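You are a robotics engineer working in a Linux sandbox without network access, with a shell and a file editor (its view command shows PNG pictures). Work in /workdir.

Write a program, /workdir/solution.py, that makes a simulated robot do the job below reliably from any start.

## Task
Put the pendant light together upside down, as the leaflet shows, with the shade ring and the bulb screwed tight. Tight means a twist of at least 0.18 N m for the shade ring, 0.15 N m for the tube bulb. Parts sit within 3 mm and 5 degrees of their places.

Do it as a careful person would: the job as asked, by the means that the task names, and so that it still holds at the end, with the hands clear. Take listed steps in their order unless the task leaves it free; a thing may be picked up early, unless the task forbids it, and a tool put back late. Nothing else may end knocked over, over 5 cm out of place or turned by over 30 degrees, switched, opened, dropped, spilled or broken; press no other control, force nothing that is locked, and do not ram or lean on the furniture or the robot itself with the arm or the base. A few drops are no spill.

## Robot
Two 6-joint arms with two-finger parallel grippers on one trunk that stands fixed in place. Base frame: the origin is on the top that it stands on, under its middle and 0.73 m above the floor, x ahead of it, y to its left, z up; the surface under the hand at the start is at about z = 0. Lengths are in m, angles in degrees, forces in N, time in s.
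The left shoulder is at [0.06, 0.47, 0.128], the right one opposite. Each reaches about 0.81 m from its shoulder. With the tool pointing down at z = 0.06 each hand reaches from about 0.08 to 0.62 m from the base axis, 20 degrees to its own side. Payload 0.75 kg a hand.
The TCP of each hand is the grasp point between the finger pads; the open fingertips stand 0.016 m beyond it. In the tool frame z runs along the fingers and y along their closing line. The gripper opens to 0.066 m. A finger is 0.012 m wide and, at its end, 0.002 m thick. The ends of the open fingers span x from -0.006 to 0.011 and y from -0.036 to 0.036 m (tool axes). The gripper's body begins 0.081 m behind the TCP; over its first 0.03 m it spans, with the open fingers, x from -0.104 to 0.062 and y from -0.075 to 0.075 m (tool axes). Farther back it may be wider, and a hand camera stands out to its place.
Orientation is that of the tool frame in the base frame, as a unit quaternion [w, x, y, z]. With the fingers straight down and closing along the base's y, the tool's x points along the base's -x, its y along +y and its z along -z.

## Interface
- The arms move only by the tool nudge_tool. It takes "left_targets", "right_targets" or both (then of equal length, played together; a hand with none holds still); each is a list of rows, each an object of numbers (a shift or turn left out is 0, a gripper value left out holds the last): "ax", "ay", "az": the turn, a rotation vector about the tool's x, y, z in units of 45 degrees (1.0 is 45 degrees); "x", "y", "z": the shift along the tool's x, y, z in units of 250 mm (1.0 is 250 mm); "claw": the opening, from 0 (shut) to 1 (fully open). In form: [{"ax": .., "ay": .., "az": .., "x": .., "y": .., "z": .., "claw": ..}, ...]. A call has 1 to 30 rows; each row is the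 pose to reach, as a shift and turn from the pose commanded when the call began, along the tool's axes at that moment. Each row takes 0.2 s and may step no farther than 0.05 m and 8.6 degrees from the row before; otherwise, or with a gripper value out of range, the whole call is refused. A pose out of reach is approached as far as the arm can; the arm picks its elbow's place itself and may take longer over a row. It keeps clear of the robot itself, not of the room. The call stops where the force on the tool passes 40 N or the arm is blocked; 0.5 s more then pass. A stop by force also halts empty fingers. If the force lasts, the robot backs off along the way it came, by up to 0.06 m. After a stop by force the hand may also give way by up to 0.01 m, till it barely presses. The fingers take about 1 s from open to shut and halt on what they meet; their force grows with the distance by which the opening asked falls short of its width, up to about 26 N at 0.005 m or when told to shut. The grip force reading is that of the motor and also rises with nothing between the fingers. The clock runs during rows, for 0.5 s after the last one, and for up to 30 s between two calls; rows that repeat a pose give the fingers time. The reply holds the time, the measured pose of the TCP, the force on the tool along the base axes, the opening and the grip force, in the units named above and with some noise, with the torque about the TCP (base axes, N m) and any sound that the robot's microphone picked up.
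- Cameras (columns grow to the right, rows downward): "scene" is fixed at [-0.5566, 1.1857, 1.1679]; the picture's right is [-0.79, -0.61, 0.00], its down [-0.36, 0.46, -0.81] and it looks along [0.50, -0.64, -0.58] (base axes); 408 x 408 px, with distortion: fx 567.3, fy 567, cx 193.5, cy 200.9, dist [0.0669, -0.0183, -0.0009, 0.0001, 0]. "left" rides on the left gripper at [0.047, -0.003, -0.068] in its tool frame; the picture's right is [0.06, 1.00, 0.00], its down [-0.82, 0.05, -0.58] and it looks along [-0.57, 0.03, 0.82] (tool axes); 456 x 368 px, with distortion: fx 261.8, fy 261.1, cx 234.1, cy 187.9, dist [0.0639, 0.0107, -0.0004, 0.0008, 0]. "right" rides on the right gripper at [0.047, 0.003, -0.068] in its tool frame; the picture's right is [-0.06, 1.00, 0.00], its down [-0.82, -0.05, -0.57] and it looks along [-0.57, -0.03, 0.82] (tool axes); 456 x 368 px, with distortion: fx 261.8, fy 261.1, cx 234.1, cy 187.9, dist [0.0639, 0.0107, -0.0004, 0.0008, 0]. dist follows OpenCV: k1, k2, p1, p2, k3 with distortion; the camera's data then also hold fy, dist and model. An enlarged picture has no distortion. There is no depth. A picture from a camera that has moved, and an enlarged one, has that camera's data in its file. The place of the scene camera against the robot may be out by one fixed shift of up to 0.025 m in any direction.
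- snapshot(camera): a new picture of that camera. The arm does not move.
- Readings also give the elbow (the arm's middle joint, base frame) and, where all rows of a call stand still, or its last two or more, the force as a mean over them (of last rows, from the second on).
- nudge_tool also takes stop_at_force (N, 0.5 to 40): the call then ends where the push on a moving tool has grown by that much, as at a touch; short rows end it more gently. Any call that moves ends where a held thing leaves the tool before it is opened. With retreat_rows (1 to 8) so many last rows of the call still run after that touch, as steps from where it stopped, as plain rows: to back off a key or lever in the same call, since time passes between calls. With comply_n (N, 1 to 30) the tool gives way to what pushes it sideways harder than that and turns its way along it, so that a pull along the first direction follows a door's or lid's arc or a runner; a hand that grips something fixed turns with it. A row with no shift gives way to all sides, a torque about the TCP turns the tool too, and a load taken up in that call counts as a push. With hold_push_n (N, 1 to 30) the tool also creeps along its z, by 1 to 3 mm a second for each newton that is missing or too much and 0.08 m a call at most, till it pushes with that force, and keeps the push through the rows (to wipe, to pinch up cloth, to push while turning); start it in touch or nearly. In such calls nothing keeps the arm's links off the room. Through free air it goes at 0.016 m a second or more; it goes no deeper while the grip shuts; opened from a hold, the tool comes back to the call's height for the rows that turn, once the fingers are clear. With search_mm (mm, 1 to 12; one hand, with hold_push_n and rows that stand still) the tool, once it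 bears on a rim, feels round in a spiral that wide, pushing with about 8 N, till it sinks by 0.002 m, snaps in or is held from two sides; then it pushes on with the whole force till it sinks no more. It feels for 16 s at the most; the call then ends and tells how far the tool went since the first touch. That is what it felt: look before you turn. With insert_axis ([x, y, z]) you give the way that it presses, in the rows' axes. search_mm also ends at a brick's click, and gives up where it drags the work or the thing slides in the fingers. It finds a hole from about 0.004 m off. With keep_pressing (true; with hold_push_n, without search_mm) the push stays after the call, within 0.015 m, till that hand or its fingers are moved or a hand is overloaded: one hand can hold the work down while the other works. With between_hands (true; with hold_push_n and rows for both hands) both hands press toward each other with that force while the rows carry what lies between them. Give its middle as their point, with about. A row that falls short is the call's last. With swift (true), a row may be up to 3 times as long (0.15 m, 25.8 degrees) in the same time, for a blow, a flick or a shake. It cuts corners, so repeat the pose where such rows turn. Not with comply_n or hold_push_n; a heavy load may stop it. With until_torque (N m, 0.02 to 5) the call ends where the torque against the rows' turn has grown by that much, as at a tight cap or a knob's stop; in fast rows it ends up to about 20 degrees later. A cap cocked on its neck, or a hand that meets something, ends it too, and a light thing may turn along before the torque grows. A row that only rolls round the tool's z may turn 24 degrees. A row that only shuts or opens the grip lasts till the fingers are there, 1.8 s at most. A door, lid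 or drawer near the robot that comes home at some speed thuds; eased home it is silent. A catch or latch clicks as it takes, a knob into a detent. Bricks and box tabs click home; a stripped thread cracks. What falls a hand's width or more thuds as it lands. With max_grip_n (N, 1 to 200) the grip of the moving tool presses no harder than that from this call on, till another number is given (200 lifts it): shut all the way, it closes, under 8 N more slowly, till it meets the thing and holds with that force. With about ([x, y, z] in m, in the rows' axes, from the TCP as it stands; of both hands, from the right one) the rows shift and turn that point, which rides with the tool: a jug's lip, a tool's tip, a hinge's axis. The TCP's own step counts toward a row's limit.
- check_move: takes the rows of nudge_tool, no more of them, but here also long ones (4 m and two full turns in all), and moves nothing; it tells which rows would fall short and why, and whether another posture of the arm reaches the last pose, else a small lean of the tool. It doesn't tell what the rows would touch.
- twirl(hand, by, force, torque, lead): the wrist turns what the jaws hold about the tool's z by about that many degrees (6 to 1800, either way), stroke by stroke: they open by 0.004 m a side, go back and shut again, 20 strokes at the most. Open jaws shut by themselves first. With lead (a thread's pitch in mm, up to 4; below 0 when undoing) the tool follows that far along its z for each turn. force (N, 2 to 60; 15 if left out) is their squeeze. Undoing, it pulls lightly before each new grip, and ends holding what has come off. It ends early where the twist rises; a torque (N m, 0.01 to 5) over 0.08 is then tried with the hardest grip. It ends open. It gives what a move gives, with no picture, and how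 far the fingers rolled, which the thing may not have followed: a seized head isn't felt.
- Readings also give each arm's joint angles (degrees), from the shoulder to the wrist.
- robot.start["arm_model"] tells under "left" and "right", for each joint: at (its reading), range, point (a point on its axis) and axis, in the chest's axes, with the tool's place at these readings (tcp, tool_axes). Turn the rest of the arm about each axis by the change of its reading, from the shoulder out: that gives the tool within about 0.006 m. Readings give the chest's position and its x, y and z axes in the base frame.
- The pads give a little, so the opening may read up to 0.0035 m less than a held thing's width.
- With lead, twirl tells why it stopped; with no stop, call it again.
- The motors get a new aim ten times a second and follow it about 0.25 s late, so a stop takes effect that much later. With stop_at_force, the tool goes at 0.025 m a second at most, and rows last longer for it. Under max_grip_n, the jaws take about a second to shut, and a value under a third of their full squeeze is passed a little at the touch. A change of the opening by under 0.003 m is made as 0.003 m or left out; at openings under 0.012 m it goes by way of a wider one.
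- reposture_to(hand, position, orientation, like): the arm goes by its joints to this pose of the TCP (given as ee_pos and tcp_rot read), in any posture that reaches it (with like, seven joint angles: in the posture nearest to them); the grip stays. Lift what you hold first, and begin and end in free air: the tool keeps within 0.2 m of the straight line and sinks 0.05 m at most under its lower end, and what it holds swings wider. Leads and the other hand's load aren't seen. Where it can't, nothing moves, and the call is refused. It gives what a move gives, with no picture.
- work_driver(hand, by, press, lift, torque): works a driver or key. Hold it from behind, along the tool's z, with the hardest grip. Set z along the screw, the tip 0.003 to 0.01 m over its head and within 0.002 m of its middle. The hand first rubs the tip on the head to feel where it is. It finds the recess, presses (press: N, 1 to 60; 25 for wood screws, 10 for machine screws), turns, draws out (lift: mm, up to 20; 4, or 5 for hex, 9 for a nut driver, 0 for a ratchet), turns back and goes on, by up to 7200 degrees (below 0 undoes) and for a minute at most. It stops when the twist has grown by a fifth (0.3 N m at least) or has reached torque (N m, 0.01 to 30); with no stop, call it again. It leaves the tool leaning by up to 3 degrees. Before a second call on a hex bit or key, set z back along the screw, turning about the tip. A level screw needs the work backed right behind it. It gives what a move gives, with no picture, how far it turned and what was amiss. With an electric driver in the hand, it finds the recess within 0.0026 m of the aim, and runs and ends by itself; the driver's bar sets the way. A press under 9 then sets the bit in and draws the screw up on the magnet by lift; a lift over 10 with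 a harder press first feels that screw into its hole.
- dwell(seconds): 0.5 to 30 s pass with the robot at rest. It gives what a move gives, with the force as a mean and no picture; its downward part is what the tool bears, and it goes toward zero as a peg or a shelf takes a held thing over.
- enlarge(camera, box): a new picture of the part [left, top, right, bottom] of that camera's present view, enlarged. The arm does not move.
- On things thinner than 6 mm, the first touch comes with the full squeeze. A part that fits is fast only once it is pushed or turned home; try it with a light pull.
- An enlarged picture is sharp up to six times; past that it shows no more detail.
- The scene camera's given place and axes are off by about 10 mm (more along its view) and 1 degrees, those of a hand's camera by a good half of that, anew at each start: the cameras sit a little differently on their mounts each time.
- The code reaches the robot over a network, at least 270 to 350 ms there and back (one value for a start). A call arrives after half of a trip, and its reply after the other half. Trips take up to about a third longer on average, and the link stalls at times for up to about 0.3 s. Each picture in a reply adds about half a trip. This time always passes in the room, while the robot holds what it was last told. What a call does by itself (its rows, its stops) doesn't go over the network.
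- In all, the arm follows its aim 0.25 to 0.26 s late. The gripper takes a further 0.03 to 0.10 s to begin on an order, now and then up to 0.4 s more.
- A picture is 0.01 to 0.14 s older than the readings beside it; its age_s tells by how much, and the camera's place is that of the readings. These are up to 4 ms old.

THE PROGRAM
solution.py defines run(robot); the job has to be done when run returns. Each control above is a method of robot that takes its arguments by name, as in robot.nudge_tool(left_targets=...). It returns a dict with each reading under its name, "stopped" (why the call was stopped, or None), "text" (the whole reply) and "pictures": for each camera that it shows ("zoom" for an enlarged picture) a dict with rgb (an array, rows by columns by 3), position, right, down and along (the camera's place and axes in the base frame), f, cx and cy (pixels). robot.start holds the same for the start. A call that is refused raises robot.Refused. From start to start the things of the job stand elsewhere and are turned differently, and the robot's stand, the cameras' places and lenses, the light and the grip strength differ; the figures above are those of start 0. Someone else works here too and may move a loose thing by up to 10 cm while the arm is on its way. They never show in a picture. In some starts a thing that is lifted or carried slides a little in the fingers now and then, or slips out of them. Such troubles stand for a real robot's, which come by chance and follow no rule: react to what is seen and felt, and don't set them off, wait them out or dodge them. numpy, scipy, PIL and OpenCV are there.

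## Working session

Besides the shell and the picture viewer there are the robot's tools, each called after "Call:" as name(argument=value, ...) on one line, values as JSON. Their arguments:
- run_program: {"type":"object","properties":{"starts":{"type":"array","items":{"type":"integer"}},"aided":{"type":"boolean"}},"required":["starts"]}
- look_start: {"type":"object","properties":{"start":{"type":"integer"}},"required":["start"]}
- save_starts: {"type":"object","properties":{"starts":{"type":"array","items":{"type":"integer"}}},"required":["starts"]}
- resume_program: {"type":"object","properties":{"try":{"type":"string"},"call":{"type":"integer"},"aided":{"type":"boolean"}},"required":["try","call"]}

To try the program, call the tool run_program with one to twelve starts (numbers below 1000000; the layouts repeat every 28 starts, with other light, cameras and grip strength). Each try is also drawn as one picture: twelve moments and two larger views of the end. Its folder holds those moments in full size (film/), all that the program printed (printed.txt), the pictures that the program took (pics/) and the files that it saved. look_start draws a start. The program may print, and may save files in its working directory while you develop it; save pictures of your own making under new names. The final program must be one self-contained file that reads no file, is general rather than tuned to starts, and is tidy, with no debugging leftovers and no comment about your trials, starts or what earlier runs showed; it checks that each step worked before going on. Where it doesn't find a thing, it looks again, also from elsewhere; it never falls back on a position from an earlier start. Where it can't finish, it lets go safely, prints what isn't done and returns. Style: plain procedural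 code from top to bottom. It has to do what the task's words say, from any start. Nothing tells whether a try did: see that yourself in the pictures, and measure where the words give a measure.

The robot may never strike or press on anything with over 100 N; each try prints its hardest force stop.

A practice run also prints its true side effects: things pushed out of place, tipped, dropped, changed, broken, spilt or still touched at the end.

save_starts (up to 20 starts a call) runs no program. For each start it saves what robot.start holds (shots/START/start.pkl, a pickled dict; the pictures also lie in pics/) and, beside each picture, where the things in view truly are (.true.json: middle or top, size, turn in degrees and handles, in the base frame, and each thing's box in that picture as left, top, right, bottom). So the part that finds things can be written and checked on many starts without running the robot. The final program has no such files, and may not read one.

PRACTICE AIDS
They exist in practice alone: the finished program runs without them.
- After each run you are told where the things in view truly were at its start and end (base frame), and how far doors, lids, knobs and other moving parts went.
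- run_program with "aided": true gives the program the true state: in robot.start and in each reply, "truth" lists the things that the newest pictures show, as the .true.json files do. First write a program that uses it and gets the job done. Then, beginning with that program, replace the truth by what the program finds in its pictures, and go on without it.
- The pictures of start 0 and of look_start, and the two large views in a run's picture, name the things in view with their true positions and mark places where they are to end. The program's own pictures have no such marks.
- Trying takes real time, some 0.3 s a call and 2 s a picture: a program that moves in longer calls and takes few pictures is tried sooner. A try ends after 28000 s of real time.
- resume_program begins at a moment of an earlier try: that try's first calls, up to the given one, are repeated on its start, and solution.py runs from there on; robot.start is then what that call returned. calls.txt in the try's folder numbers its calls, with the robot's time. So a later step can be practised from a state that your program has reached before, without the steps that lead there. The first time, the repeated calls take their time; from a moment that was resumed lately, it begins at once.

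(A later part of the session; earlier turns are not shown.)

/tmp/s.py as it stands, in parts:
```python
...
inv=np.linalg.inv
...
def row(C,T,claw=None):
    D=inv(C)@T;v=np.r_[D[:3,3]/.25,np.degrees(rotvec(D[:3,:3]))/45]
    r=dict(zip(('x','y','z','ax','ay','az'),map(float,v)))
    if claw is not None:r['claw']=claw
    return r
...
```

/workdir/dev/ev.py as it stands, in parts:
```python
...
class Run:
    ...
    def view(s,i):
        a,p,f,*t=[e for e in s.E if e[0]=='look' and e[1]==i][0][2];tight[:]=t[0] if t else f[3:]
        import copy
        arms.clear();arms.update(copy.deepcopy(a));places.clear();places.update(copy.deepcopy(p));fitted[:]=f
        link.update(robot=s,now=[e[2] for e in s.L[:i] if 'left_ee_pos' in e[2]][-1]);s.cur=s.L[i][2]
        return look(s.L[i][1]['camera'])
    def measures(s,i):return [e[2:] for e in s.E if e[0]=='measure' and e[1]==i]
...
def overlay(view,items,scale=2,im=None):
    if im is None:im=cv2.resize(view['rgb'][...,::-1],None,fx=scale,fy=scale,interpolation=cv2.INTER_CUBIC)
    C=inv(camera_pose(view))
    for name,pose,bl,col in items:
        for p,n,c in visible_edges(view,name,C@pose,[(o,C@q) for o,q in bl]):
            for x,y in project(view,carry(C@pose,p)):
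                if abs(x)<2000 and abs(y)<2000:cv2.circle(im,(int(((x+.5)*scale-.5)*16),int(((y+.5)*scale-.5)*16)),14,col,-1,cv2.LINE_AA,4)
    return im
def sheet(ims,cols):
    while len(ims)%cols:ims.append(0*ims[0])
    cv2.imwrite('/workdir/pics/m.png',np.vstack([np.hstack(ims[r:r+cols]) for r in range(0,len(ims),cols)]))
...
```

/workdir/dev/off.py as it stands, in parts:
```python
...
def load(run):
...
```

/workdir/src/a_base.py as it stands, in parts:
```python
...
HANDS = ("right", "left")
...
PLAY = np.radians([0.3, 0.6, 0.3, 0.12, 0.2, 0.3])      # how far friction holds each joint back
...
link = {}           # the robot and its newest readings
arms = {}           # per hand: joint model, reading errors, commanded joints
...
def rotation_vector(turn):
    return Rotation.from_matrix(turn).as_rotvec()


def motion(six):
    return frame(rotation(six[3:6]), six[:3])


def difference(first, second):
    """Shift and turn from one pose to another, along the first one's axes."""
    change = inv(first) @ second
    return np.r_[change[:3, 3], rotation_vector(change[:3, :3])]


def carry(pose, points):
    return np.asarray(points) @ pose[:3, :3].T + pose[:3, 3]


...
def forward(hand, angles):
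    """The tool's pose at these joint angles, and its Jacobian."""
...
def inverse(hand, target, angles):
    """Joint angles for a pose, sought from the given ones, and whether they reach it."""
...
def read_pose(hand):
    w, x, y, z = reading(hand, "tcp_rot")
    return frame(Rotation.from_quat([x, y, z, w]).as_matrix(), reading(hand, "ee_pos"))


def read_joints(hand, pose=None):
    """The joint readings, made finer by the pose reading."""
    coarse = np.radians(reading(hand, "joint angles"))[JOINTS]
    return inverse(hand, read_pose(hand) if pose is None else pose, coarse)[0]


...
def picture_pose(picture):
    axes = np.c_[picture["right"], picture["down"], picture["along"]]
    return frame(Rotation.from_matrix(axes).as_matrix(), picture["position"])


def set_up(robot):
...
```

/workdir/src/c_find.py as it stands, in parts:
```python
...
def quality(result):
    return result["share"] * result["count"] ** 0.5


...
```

```bash
cd /workdir && cat > dev/t11.py <<'E'
exec(open('/workdir/dev/ev.py').read().split("if __name__")[0])
np.set_printoptions(precision=2)
class Rb:pass
SEG=[]
for run in sys.argv[1:]:
    L=pickle.load(open('/workdir/runs/%s/log.pkl'%run,'rb'));rb=Rb();rb.start=L[0][2];set_up(rb)
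    for h in HANDS:
        link['now']=L[0][2];q0=qp=read_joints(h);rel=np.eye(4);D=[];kind='start';T0=read_pose(h);cp=qp
        for n,k,r in L[1:]:
            if n=='nudge_tool' and h+'_targets' in k:
                link['now']=r;q=read_joints(h)
                if r['stopped']:
                    SEG.append((run,h,kind,q0,D,dict(arms[h])));D=[];kind=r['stopped'].split(':')[1][:14];q0=qp=cp=q;rel=np.eye(4);T0=read_pose(h);continue
                rows=k[h+'_targets'];Ms=[rel@motion(np.array([row[c] for c in('x','y','z','ax','ay','az')])*np.r_[[.25]*3,[np.pi/4]*3]) for row in rows]
                # play state by hysteresis along the path
                st=D[-1][2] if D and False else None
                rel=Ms[-1]
                if len(rows)>=2 and abs(q-qp)[:5].max()>0.03 and read_pose(h)[2,3]>0.06 and abs(q[5]-qp[5])<1.2 and r[h+'_grip_width']>0.006:
                    c=inverse(h,T0@Ms[-1],q)[0];b=inverse(h,T0@Ms[max(0,len(Ms)-3)],q)[0] if len(Ms)>2 else inverse(h,T0@Ms[0],q)[0]
                    p,J=forward(h,q);D.append((rel.copy(),q,np.tanh((q-qp)/0.01),np.tanh((c-b)/0.005),p,J,inv(J)))
                qp=q
        SEG.append((run,h,kind,q0,D,dict(arms[h])))
SEG=[s for s in SEG if len(s[4])>=6]
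def res(x,seg,out=False,off=np.zeros(6)):
    run,h,kind,q0,D,A=seg;arms[h]=A
    K=np.r_[0,x[6],x[7],x[8],x[8],0];J0=forward(h,q0)[1]
    C0=forward(h,q0+(x[9] if kind=='start' else x[10] if 'torque' in kind else x[11])*K*J0[2]+off)[0];R=[]
    for rel,q,d,d2,p,J,Ji in D:
        T=C0@rel;dq=Ji@np.r_[T[:3,3]-p[:3,3],rotation_vector(T[:3,:3]@p[:3,:3].T)]
        R.append(dq-x[:6]*(x[12]*d+(1-x[12])*d2)-K*J[2])
    return np.array(R)
x=least_squares(lambda x:np.concatenate([res(x,s).ravel() for s in SEG])/np.radians(.2),np.r_[PLAY,.04,.04,.04,1,.5,.5,.5],loss='soft_l1',x_scale=np.r_[[.01]*9,1,1,1,1],max_nfev=12).x
print('play',np.degrees(x[:6]),'K',x[6:9]*100,'share',x[9:])
for kind in ('start','torque','held'):
    R=[res(x,s) for s in SEG if kind in s[2]]
    if R:print(kind,len(R),'rms',np.degrees(np.vstack(R).std(0)),'seg mean rms',np.degrees(np.sqrt((np.array([r.mean(0) for r in R])**2).mean(0))),'mean',np.degrees(np.vstack(R).mean(0)))
E
time python3 dev/t11.py 028_start{1,5,7,8,10,13,14,15,16,17,18} 026_start{2,3,6,11,12}
```

```text
play [0.33 0.64 0.54 0.15 0.16 0.36] K [4.38 3.05 4.99] share [0.83 1.   0.69 0.21]
start 32 rms [0.23 0.38 0.41 0.17 0.29 0.26] seg mean rms [0.07 0.13 0.16 0.08 0.11 0.09] mean [ 0.   -0.04  0.05  0.02  0.01 -0.02]
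torque 13 rms [0.56 0.73 0.86 1.57 0.59 1.81] seg mean rms [0.41 0.41 0.47 0.66 0.34 1.71] mean [ 0.27 -0.31  0.36 -0.51 -0.24  1.3 ]
held 2 rms [0.19 0.28 0.31 0.16 0.22 0.23] seg mean rms [0.11 0.08 0.14 0.07 0.12 0.13] mean [-0.06  0.07  0.13  0.04  0.03 -0.04]
real	0m11.288s
user	0m12.056s
sys	0m0.228s
```

```bash
cd /workdir && cat > dev/t12.py <<'E'
exec(open('/workdir/dev/ev.py').read().split("if __name__")[0])
np.set_printoptions(precision=2)
class Rb:pass
# cache: joint-space command paths (from the start estimate), then fit a hysteresis model
DATA=[]
K0=np.array([0,.044,.03,.05,.05,0])
for run in sys.argv[1:]:
    L=pickle.load(open('/workdir/runs/%s/log.pkl'%run,'rb'));rb=Rb();rb.start=L[0][2];set_up(rb)
    for h in HANDS:
        link['now']=L[0][2];qp=read_joints(h);aim=qp+.83*K0*forward(h,qp)[1][2];D=[]
        for n,k,r in L[1:]:
            if n=='nudge_tool' and h+'_targets' in k:
                if r['stopped']:break
                link['now']=r;q=read_joints(h);T0=forward(h,aim)[0];P=[];G=[]
                for row in k[h+'_targets']:
                    aim=inverse(h,T0@motion(np.array([row[c] for c in('x','y','z','ax','ay','az')])*np.r_[[.25]*3,[np.pi/4]*3]),aim)[0];P.append(aim);G.append(forward(h,aim)[1][2])
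                p,J=forward(h,q)
                free=p[2,3]>0.06 and r[h+'_grip_width']>0.006 and not(p[2,3]<.2 and r[h+'_gripper_force']>10)
                if free and abs(q-qp)[:5].max()>0.01:D.append((qp,np.array(P),np.array(G),q,J))
                qp=q
        DATA.append(D)
def res(x,gain=0.,cart=False):
    K=np.r_[0,x[6:10],0];R=[]
    for D in DATA:
        off=np.zeros(6)
        for qp,P,G,q,J in D:
            a=qp;pl=x[:6]+x[10:16]*abs(G[-1])
            for rest in P-K*G+off:a=np.minimum(np.maximum(a,rest-pl),rest+pl)
            e=q-a;R.append((J@e)[:3]*1000 if cart else e)
            off=off+gain*np.clip(e,-.01,.01)*(abs(a-rest)>.99*pl)
    return np.array(R)
x=least_squares(lambda x:res(x).ravel()/np.radians(.15),np.r_[PLAY,.044,.03,.05,.05,np.zeros(6)],loss='soft_l1',x_scale=.01,max_nfev=12).x
print('play',np.degrees(x[:6]),'K',x[6:10]*100,'loadplay',np.degrees(x[10:]))
for g in(0,.2,.4,.6):print(g,np.degrees(res(x,g).std(0)),res(x,g,True).std(0),np.percentile(abs(res(x,g,True)),[95,99],axis=0).ravel())
x=least_squares(lambda x:res(np.r_[x,np.zeros(6)]).ravel()/np.radians(.15),x[:10],loss='soft_l1',x_scale=.01,max_nfev=12).x;x=np.r_[x,np.zeros(6)]
print('play',np.degrees(x[:6]),'K',x[6:10]*100)
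for g in(0,.2,.4,.6):print(g,np.degrees(res(x,g).std(0)),res(x,g,True).std(0),np.percentile(abs(res(x,g,True)),[95,99],axis=0).ravel())
E
time python3 dev/t12.py 028_start{1,5,7,8,10,13,14,15,16,17,18} 026_start{2,3,6,11,12}
```

```text
play [ 0.32 -0.02  0.26  0.11  0.15  0.37] K [4.27 2.95 4.76 3.13] loadplay [-6804.31     1.66     0.95     0.58    -0.28  2251.51]
0 [0.19 0.26 0.4  0.21 0.28 0.29] [1.1  0.91 1.45] [2.3  1.93 2.86 3.54 2.76 4.54]
0.2 [0.19 0.23 0.37 0.18 0.28 0.28] [1.06 0.93 1.37] [2.2  1.9  2.67 3.34 2.7  4.53]
0.4 [0.2  0.24 0.38 0.18 0.29 0.29] [1.12 0.97 1.44] [2.26 1.98 2.82 3.61 2.96 4.71]
0.6 [0.21 0.25 0.39 0.19 0.3  0.31] [1.19 1.02 1.52] [2.4  2.04 3.09 3.8  3.04 4.54]
play [ 0.32 -0.12  0.55  0.12  0.15  0.39] K [3.88 2.94 4.97 3.  ]
0 [0.19 0.68 0.4  0.21 0.28 0.29] [1.21 1.19 4.84] [ 2.42  2.43  9.44  3.61  3.29 11.55]
0.2 [0.19 0.68 0.37 0.18 0.28 0.28] [1.18 1.2  4.85] [ 2.34  2.43  9.39  3.39  3.39 10.94]
0.4 [0.2  0.71 0.38 0.18 0.29 0.29] [1.24 1.24 5.05] [ 2.43  2.53 10.04  3.86  3.57 11.63]
0.6 [0.21 0.74 0.39 0.19 0.3  0.31] [1.33 1.3  5.27] [ 2.68  2.65 10.92  4.09  3.88 12.6 ]
real	0m20.989s
user	0m22.496s
sys	0m0.136s
```

```bash
cd /workdir && cat > /tmp/a.py <<'E'
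exec(open('dev/ev.py').read().split("if __name__")[0])
ims=[]
for run,calls in(('028_start13',(92,97,102)),('028_start7',(52,57,66))):
  R=Run(run)
  for i in calls:
    v=R.view(i);M=[m for m in R.measures(i) if m[5]];it=[]
    for n,col in(('collar',(0,255,0)),('body',(255,255,0))):
        c=[m for m in M if m[0]==n]
        if c:m=max(c,key=lambda m:quality(m[5]));it.append((n,m[5]['world'],m[4],col));print(i,n,m[5]['count'],m[5]['share'],carry(m[5]['world'],[0,0,.142 if n=='body' else 0])*1000)
    ims.append(overlay(v,it,3)[210:720,420:960])
sheet(ims,3)
E
python3 /tmp/a.py
```

```text
92 collar 89 0.967391304347826 [ 152.5 -176.9   70.9]
97 collar 24 1.0 [317.3  46.4 168.8]
97 body 72 0.972972972972973 [315.5  43.4 145.8]
102 collar 37 0.9736842105263158 [317.1  44.4 155.3]
102 body 62 0.9393939393939394 [315.2  43.1 145.9]
52 collar 88 0.967032967032967 [ 319.3 -322.3   73.3]
57 collar 31 0.96875 [268.6  -6.4 168.5]
57 body 63 1.0 [268.   -9.7 145.7]
66 collar 48 0.8135593220338984 [269.  -10.6 146.6]
66 body 52 0.9811320754716981 [267.8  -9.8 145.1]
```

View /workdir/pics/m.png

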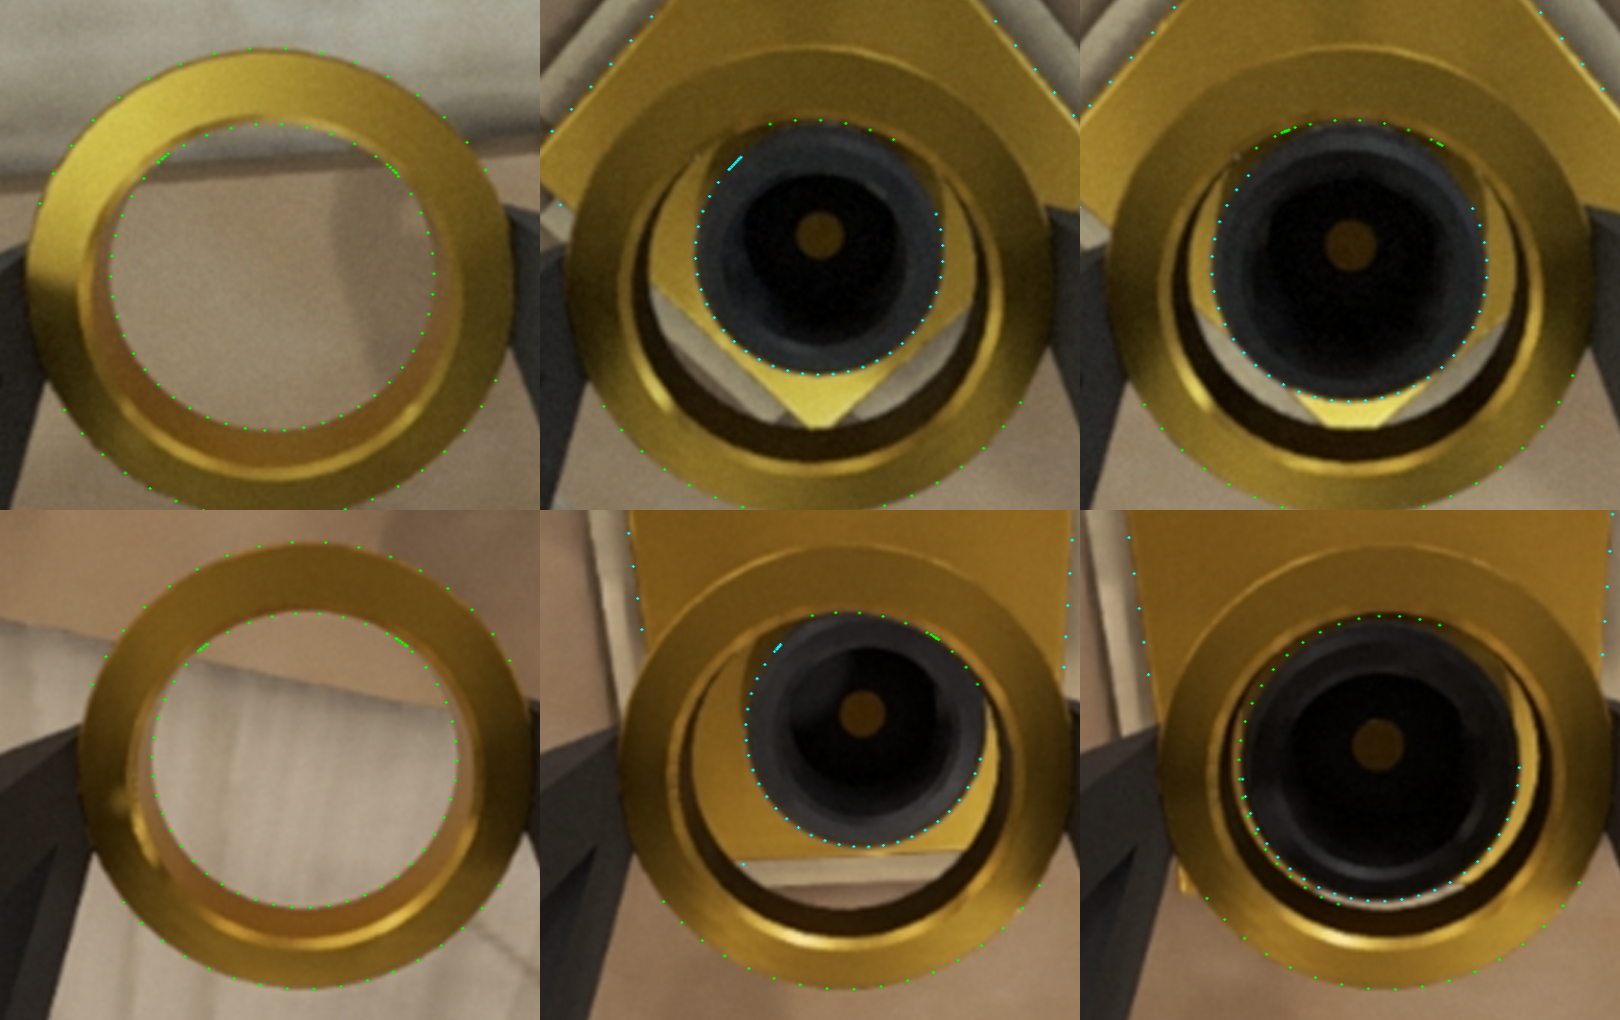

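```bash
cd /workdir && cat > /tmp/a.py <<'E'
exec(open('dev/ev.py').read().split("if __name__")[0])
class Rb:pass
D=[];D2=[]
for run in ('028_start13','028_start7','028_start1'):
    L=pickle.load(open('/workdir/runs/%s/log.pkl'%run,'rb'));rb=Rb();rb.start=L[0][2];set_up(rb)
    for i,(n,k,r) in enumerate(L):
        if n=='snapshot':
            h=k['camera']
            if i<5:print(list(r.keys()),r['text'])
            T=picture_pose(r['pictures'][h])@inv(arms[h]['mount']);d=(T[:3,3]-read_pose(h)[:3,3])*1000;D.append(d)
            if run=='028_start13' and i in(97,102):print(i,d)
        elif 'left_ee_pos' in r:
            if n=='nudge_tool':
                h='left' if 'left_targets' in k else 'right'
                if len(k[h+'_targets'])==1 and 'claw' in k[h+'_targets'][0] and k[h+'_targets'][0]['claw']>0 and link['now'][h+'_gripper_force']<3:D2.append((np.array(r[h+'_ee_pos'])-link['now'][h+'_ee_pos'])*1000)
            link['now']=r
print(np.percentile(abs(np.array(D)),[50,90,99,100],axis=0));print(np.percentile(abs(np.array(D2)),[50,90,100],axis=0))
E
python3 /tmp/a.py
```

```text
['stopped', 'text', 'taken', 'truth', 'pictures'] taken
97 [1.7 0.9 0.2]
102 [1.4 0.6 0.5]
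['stopped', 'text', 'taken', 'truth', 'pictures'] taken
['stopped', 'text', 'taken', 'truth', 'pictures'] taken
[[0.7 0.6 0.3]
 [1.6 1.1 0.7]
 [1.9 1.8 1.2]
 [2.1 2.7 1.4]]
[[ 0.2  0.5  0.2]
 [ 1.5  1.8  1.1]
 [10.9  7.2  8.1]]
```

```bash
cd /workdir && cat > /tmp/a.py <<'E'
exec(open('dev/ev.py').read().split("if __name__")[0])
class Rb:pass
np.set_printoptions(precision=2)
for run in ('028_start13',):
    L=pickle.load(open('/workdir/runs/%s/log.pkl'%run,'rb'));rb=Rb();rb.start=L[0][2];set_up(rb)
    for i,(n,k,r) in enumerate(L[:135]):
        if n=='snapshot':
            h=k['camera']
            T=picture_pose(r['pictures'][h])@inv(arms[h]['mount']);d=(T[:3,3]-read_pose(h)[:3,3])*1000
            q=read_joints(h);q2=read_joints(h,T)
            print(i,h[0],'d',d,'tool',difference(read_pose(h),T)*np.r_[[1000]*3,[57.3]*3],'dq',np.degrees(q2-q),'moved',np.degrees(q-qp[h]).round(1),'age %.2f'%r['pictures'][h]['age_s'])
        elif 'left_ee_pos' in r:
            qp={h:read_joints(h) for h in HANDS}
            link['now']=r
E
python3 /tmp/a.py
```

```text
4 r d [ 0.76 -0.96  0.12] tool [ 0.96 -0.77 -0.11 -0.01 -0.13 -0.13] dq [-0.43  0.11 -0.1   0.15 -0.02 -0.52] moved [-0.  -0.   0.1 -0.2 -0.1 -0.2] age 0.12
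6 r d [ 0.77 -0.97  0.09] tool [ 0.97 -0.78 -0.08  0.   -0.05 -0.01] dq [-0.35  0.12 -0.1   0.06 -0.02 -0.34] moved [-0.2 -0.1  0.1  0.2  0.  -0.2] age 0.13
8 r d [ 0.77 -0.98  0.14] tool [ 0.98 -0.78 -0.13 -0.   -0.03 -0.  ] dq [-0.34  0.12 -0.11  0.05 -0.01 -0.33] moved [ 0.1 -0.   0.1 -0.2 -0.   0. ] age 0.11
10 r d [ 0.83 -1.   -0.38] tool [ 1.01 -0.83  0.36 -0.15  0.02 -0.08] dq [-0.3   0.2  -0.07  0.    0.02 -0.38] moved [ 1.5  1.8  0.  -0.1  0.4  0.9] age 0.12
12 r d [ 0.79 -0.36  0.15] tool [ 0.37 -0.78 -0.15  0.01  0.01  0.02] dq [-0.15  0.07 -0.1  -0.02  0.03 -0.14] moved [32.4 11.6 -9.1 -1.2 -1.9 32.4] age 0.11
14 r d [ 0.92 -0.52  0.04] tool [ 0.53 -0.92 -0.01 -0.08 -0.08 -0.12] dq [-0.21  0.   -0.02  0.11 -0.01 -0.31] moved [ 16.   21.2 -24.3  -1.    3.4  15.3] age 0.11
16 r d [0.68 0.03 0.16] tool [-0.55 -0.42 -0.06 -0.13 -0.2   0.26] dq [-0.09 -0.12  0.17  0.03 -0.29  0.17] moved [ 11.9  10.5  -2.4  -4.4 -16.7  61.7] age 0.12
18 r d [ 1.45 -0.11  0.29] tool [ 0.98 -1.05 -0.37  0.09 -0.17 -0.26] dq [-0.2   0.14 -0.28  0.14  0.03 -0.41] moved [ -16.3   12.4  -20.8   10.1   15.6 -103.5] age 0.13
20 l d [-1.04 -0.22 -0.03] tool [-0.21 -1.04  0.    0.09  0.04 -0.13] dq [ 0.13 -0.12  0.09 -0.04  0.13  0.24] moved [-0.  -0.  -0.   0.   0.1 -0. ] age 0.12
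22 l d [-1.08 -0.21  0.06] tool [-0.2  -1.08 -0.09  0.05 -0.03 -0.13] dq [ 0.06 -0.16  0.1   0.04  0.11  0.19] moved [ 0.1  0.  -0.  -0.1  0.1  0.1] age 0.13
24 l d [-1.13 -0.2   0.05] tool [-0.2  -1.13 -0.08  0.09 -0.03 -0.13] dq [ 0.06 -0.14  0.09  0.04  0.14  0.2 ] moved [ 0. -0. -0. -0.  0.  0.] age 0.14
27 l d [-1.44 -0.28  0.  ] tool [-0.29 -1.44  0.01  0.14  0.04 -0.04] dq [ 0.15 -0.16  0.12 -0.02  0.19  0.18] moved [ 1.7  2.4 -0.3  0.   0.1  1.1] age 0.11
29 l d [-0.9  -0.57 -0.09] tool [-0.6  -0.88  0.1   0.09  0.04 -0.23] dq [0.2  0.   0.01 0.02 0.08 0.43] moved [33.9 10.8 -9.8 -0.1 -2.1 32.2] age 0.13
31 l d [-1.13 -0.67  0.83] tool [-0.71 -1.11 -0.82  0.01 -0.06 -0.22] dq [ 0.17  0.01 -0.18  0.05  0.13  0.41] moved [ 15.5  21.2 -23.6  -0.3   3.2  15.6] age 0.12
33 l d [-0.28 -0.84  0.1 ] tool [-0.36 -0.81 -0.04  0.09 -0.23 -0.38] dq [ 0.1  -0.04  0.05 -0.02 -0.25  0.48] moved [  7.   -5.7  18.9  -4.1 -22.6  57.3] age 0.13
35 l d [-1.44  0.62  0.43] tool [-0.53 -1.49 -0.37  0.09 -0.07 -0.02] dq [ 0.05 -0.24  0.26  0.08  0.06  0.07] moved [ -18.9   12.6  -16.4    9.8   13.  -108. ] age 0.12
39 r d [ 1.21 -0.27 -0.44] tool [ 1.25  0.15  0.39  0.03 -0.15 -0.08] dq [-0.28  0.2  -0.13  0.14  0.01 -0.42] moved [ -0.5   4.8  10.5   0.9 -16.5  -1.7] age 0.14
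41 r d [ 1.17  0.24 -0.4 ] tool [ 1.15 -0.37  0.37  0.03  0.04 -0.09] dq [-0.12  0.18 -0.13 -0.02 -0.1  -0.2 ] moved [ 1.   1.5  4.3 -1.3 -6.3  2.2] age 0.12
47 r d [1.56 0.02 0.3 ] tool [ 1.55 -0.17 -0.3  -0.01 -0.13 -0.12] dq [-0.28  0.21 -0.3   0.1   0.17 -0.45] moved [ 0.  -3.8 -4.3  0.1  8.2 -0.3] age 0.12
60 r d [1.28 0.58 0.27] tool [ 1.3   0.61  0.06  0.06 -0.06 -0.22] dq [-0.13  0.39 -0.73  0.11  0.37 -0.39] moved [  5.1  21.6 -33.3  -1.1   7.8 -90. ] age 0.13
63 r d [1.21 0.61 0.12] tool [ 1.27  0.43  0.21  0.02 -0.13 -0.  ] dq [-0.28  0.2  -0.26  0.2   0.1  -0.41] moved [ -0.5   7.7  13.2  -1.4 -19.    4. ] age 0.12
65 r d [1.47 0.57 0.16] tool [ 1.43  0.66  0.22  0.09 -0.03 -0.07] dq [-0.34  0.13 -0.18  0.22 -0.04 -0.56] moved [-0.3  3.2  0.9 -1.  -3.9  0.4] age 0.11
71 r d [1.41 0.61 0.37] tool [ 1.46  0.6   0.    0.03 -0.06 -0.05] dq [-0.31  0.15 -0.24  0.17  0.07 -0.47] moved [ 0.9 -6.5 -2.4  2.   8.7 -1.9] age 0.13
77 r d [ 0.76 -0.53  0.01] tool [ 0.27 -0.89  0.03  0.03 -0.16 -0.08] dq [-0.15 -0.15  0.15 -0.03 -0.16 -0.23] moved [65.  14.8 -3.5 -1.5 -9.  83.2] age 0.14
79 r d [1.14 1.14 0.44] tool [ 1.67  0.15 -0.03  0.05 -0.04 -0.14] dq [-0.09  0.5  -0.96  0.09  0.47 -0.27] moved [  -7.5   44.2  -48.4   -3.3  -11.5 -165.3] age 0.13
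83 r d [-0.29 -0.29 -0.53] tool [ 0.33 -0.27  0.51  0.15  0.07 -0.08] dq [ 0.02  0.09  0.01  0.03  0.07 -0.07] moved [  0.5   7.   14.   -1.2 -19.8   2.3] age 0.11
85 r d [ 0.07 -0.46 -1.13] tool [ 0.03 -0.43  1.14  0.21  0.37  0.01] dq [-0.23  0.23 -0.04  0.36  0.08 -0.4 ] moved [-0.4  1.9  2.2 -0.  -4.5 -0.8] age 0.13
92 r d [-0.4  -0.06  0.38] tool [ 0.37 -0.06 -0.4   0.07  0.02 -0.13] dq [ 0.07 -0.02 -0.06  0.01  0.15 -0.07] moved [ 0.2 -4.2 -4.1  0.5  8.5 -0.1] age 0.12
97 r d [1.66 0.92 0.18] tool [ 1.76  0.69  0.27  0.16 -0.13 -0.08] dq [-0.19  0.62 -1.16  0.24  0.6  -0.34] moved [ 0.1  0.2 -0.2 -0.2 -0.4  0. ] age 0.13
102 r d [1.4  0.56 0.48] tool [ 1.4   0.74 -0.13  0.11 -0.1  -0.11] dq [-0.16  0.44 -0.88  0.17  0.5  -0.33] moved [ 0.   0.  -0.1 -0.   0.2 -0. ] age 0.14
112 r d [0.9  0.73 0.4 ] tool [ 1.19  0.24 -0.08  0.16 -0.09 -0.08] dq [-0.12  0.31 -0.64  0.22  0.36 -0.28] moved [ 0.  -0.4  0.8 -0.1 -0.8  0.1] age 0.12
114 r d [1.26 0.94 0.61] tool [ 1.63  0.39 -0.17  0.09 -0.13 -0.12] dq [-0.13  0.54 -1.08  0.16  0.63 -0.32] moved [-0.1  0.6 -6.2  0.   5.4 -0.7] age 0.12
116 r d [ 1.32  0.85 -0.13] tool [ 1.37  0.47  0.61 -0.02  0.02 -0.03] dq [-0.08  0.34 -0.55  0.    0.18 -0.13] moved [ 0.4 -2.2  4.3 -0.7 -4.8  1.3] age 0.12
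119 r d [1.59 0.72 0.58] tool [ 1.67  0.79 -0.02  0.02  0.05 -0.16] dq [-0.13  0.31 -0.62  0.06  0.24 -0.34] moved [ 0.  -0.1  0.2 -0.7 -0.1  0. ] age 0.13
132 r d [1.48 0.75 0.42] tool [ 1.57  0.67  0.15  0.03 -0.06 -0.06] dq [-0.14  0.34 -0.67  0.12  0.36 -0.27] moved [-0.  -0.3  0.7  0.  -0.8 -0. ] age 0.12
134 r d [1.02 0.7  0.39] tool [ 1.25  0.34  0.05  0.11 -0.18 -0.08] dq [-0.13  0.4  -0.8   0.21  0.52 -0.31] moved [ 0.1  0.2 -5.8  0.   6.3 -0.4] age 0.12
```

```bash
cd /workdir && cat > /tmp/a.py <<'E'
exec(open('dev/ev.py').read().split("if __name__")[0])
class Rb:pass
np.set_printoptions(precision=2)
for run in ('028_start13','028_start7','028_start1','028_start5','028_start15'):
    L=pickle.load(open('/workdir/runs/%s/log.pkl'%run,'rb'));rb=Rb();rb.start=L[0][2];set_up(rb);A={h:[] for h in HANDS};B={h:[] for h in HANDS}
    for i,(n,k,r) in enumerate(L):
        if n=='snapshot':
            h=k['camera'];P=read_pose(h)
            A[h].append(np.c_[P[:3,:3],np.eye(3)]);B[h].append(np.array(r['pictures'][h]['position'])-P[:3,3])
        elif 'left_ee_pos' in r:link['now']=r
    for h in HANDS:
        a,b=np.vstack(A[h]),np.concatenate(B[h]);x=np.linalg.lstsq(a,b,rcond=None)[0];e=(a@x-b).reshape(-1,3)*1000
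        print(run,h,x*1000,e.std(0),abs(e).max(0))
E
python3 /tmp/a.py
```

```text
028_start13 right [ 46.97   2.9  -68.69   0.79   0.08   0.07] [0.3  0.26 0.28] [0.93 0.67 0.71]
028_start13 left [ 45.04  -2.74 -65.72  -0.31   0.38  -0.76] [0.31 0.46 0.4 ] [1.13 1.06 1.28]
028_start7 right [ 47.02   2.85 -68.68   0.68  -0.26  -0.02] [0.25 0.31 0.42] [0.91 0.96 1.48]
028_start7 left [ 47.13  -2.61 -69.44  -0.04   0.39  -1.41] [0.23 0.25 0.29] [0.64 0.52 0.67]
028_start1 right [ 47.06   2.81 -68.59  -0.76   0.07   0.07] [0.26 0.29 0.48] [0.61 1.17 1.23]
028_start1 left [ 47.15  -2.78 -69.31   0.42  -0.94  -1.45] [0.43 0.4  0.31] [1.7  1.39 0.99]
028_start5 right [ 45.92   2.84 -67.07  -0.34   0.35   0.06] [0.28 0.27 0.44] [1.07 0.83 1.34]
028_start5 left [ 47.09  -2.85 -68.55   0.1   -0.55  -0.59] [0.28 0.34 0.42] [0.66 0.95 1.47]
028_start15 right [ 47.15   2.83 -68.55  -0.28   0.75   0.15] [0.27 0.29 0.36] [0.61 0.93 0.95]
028_start15 left [ 47.04  -2.7  -68.5   -0.23  -0.71  -0.69] [0.28 0.33 0.4 ] [0.78 0.86 0.97]
```

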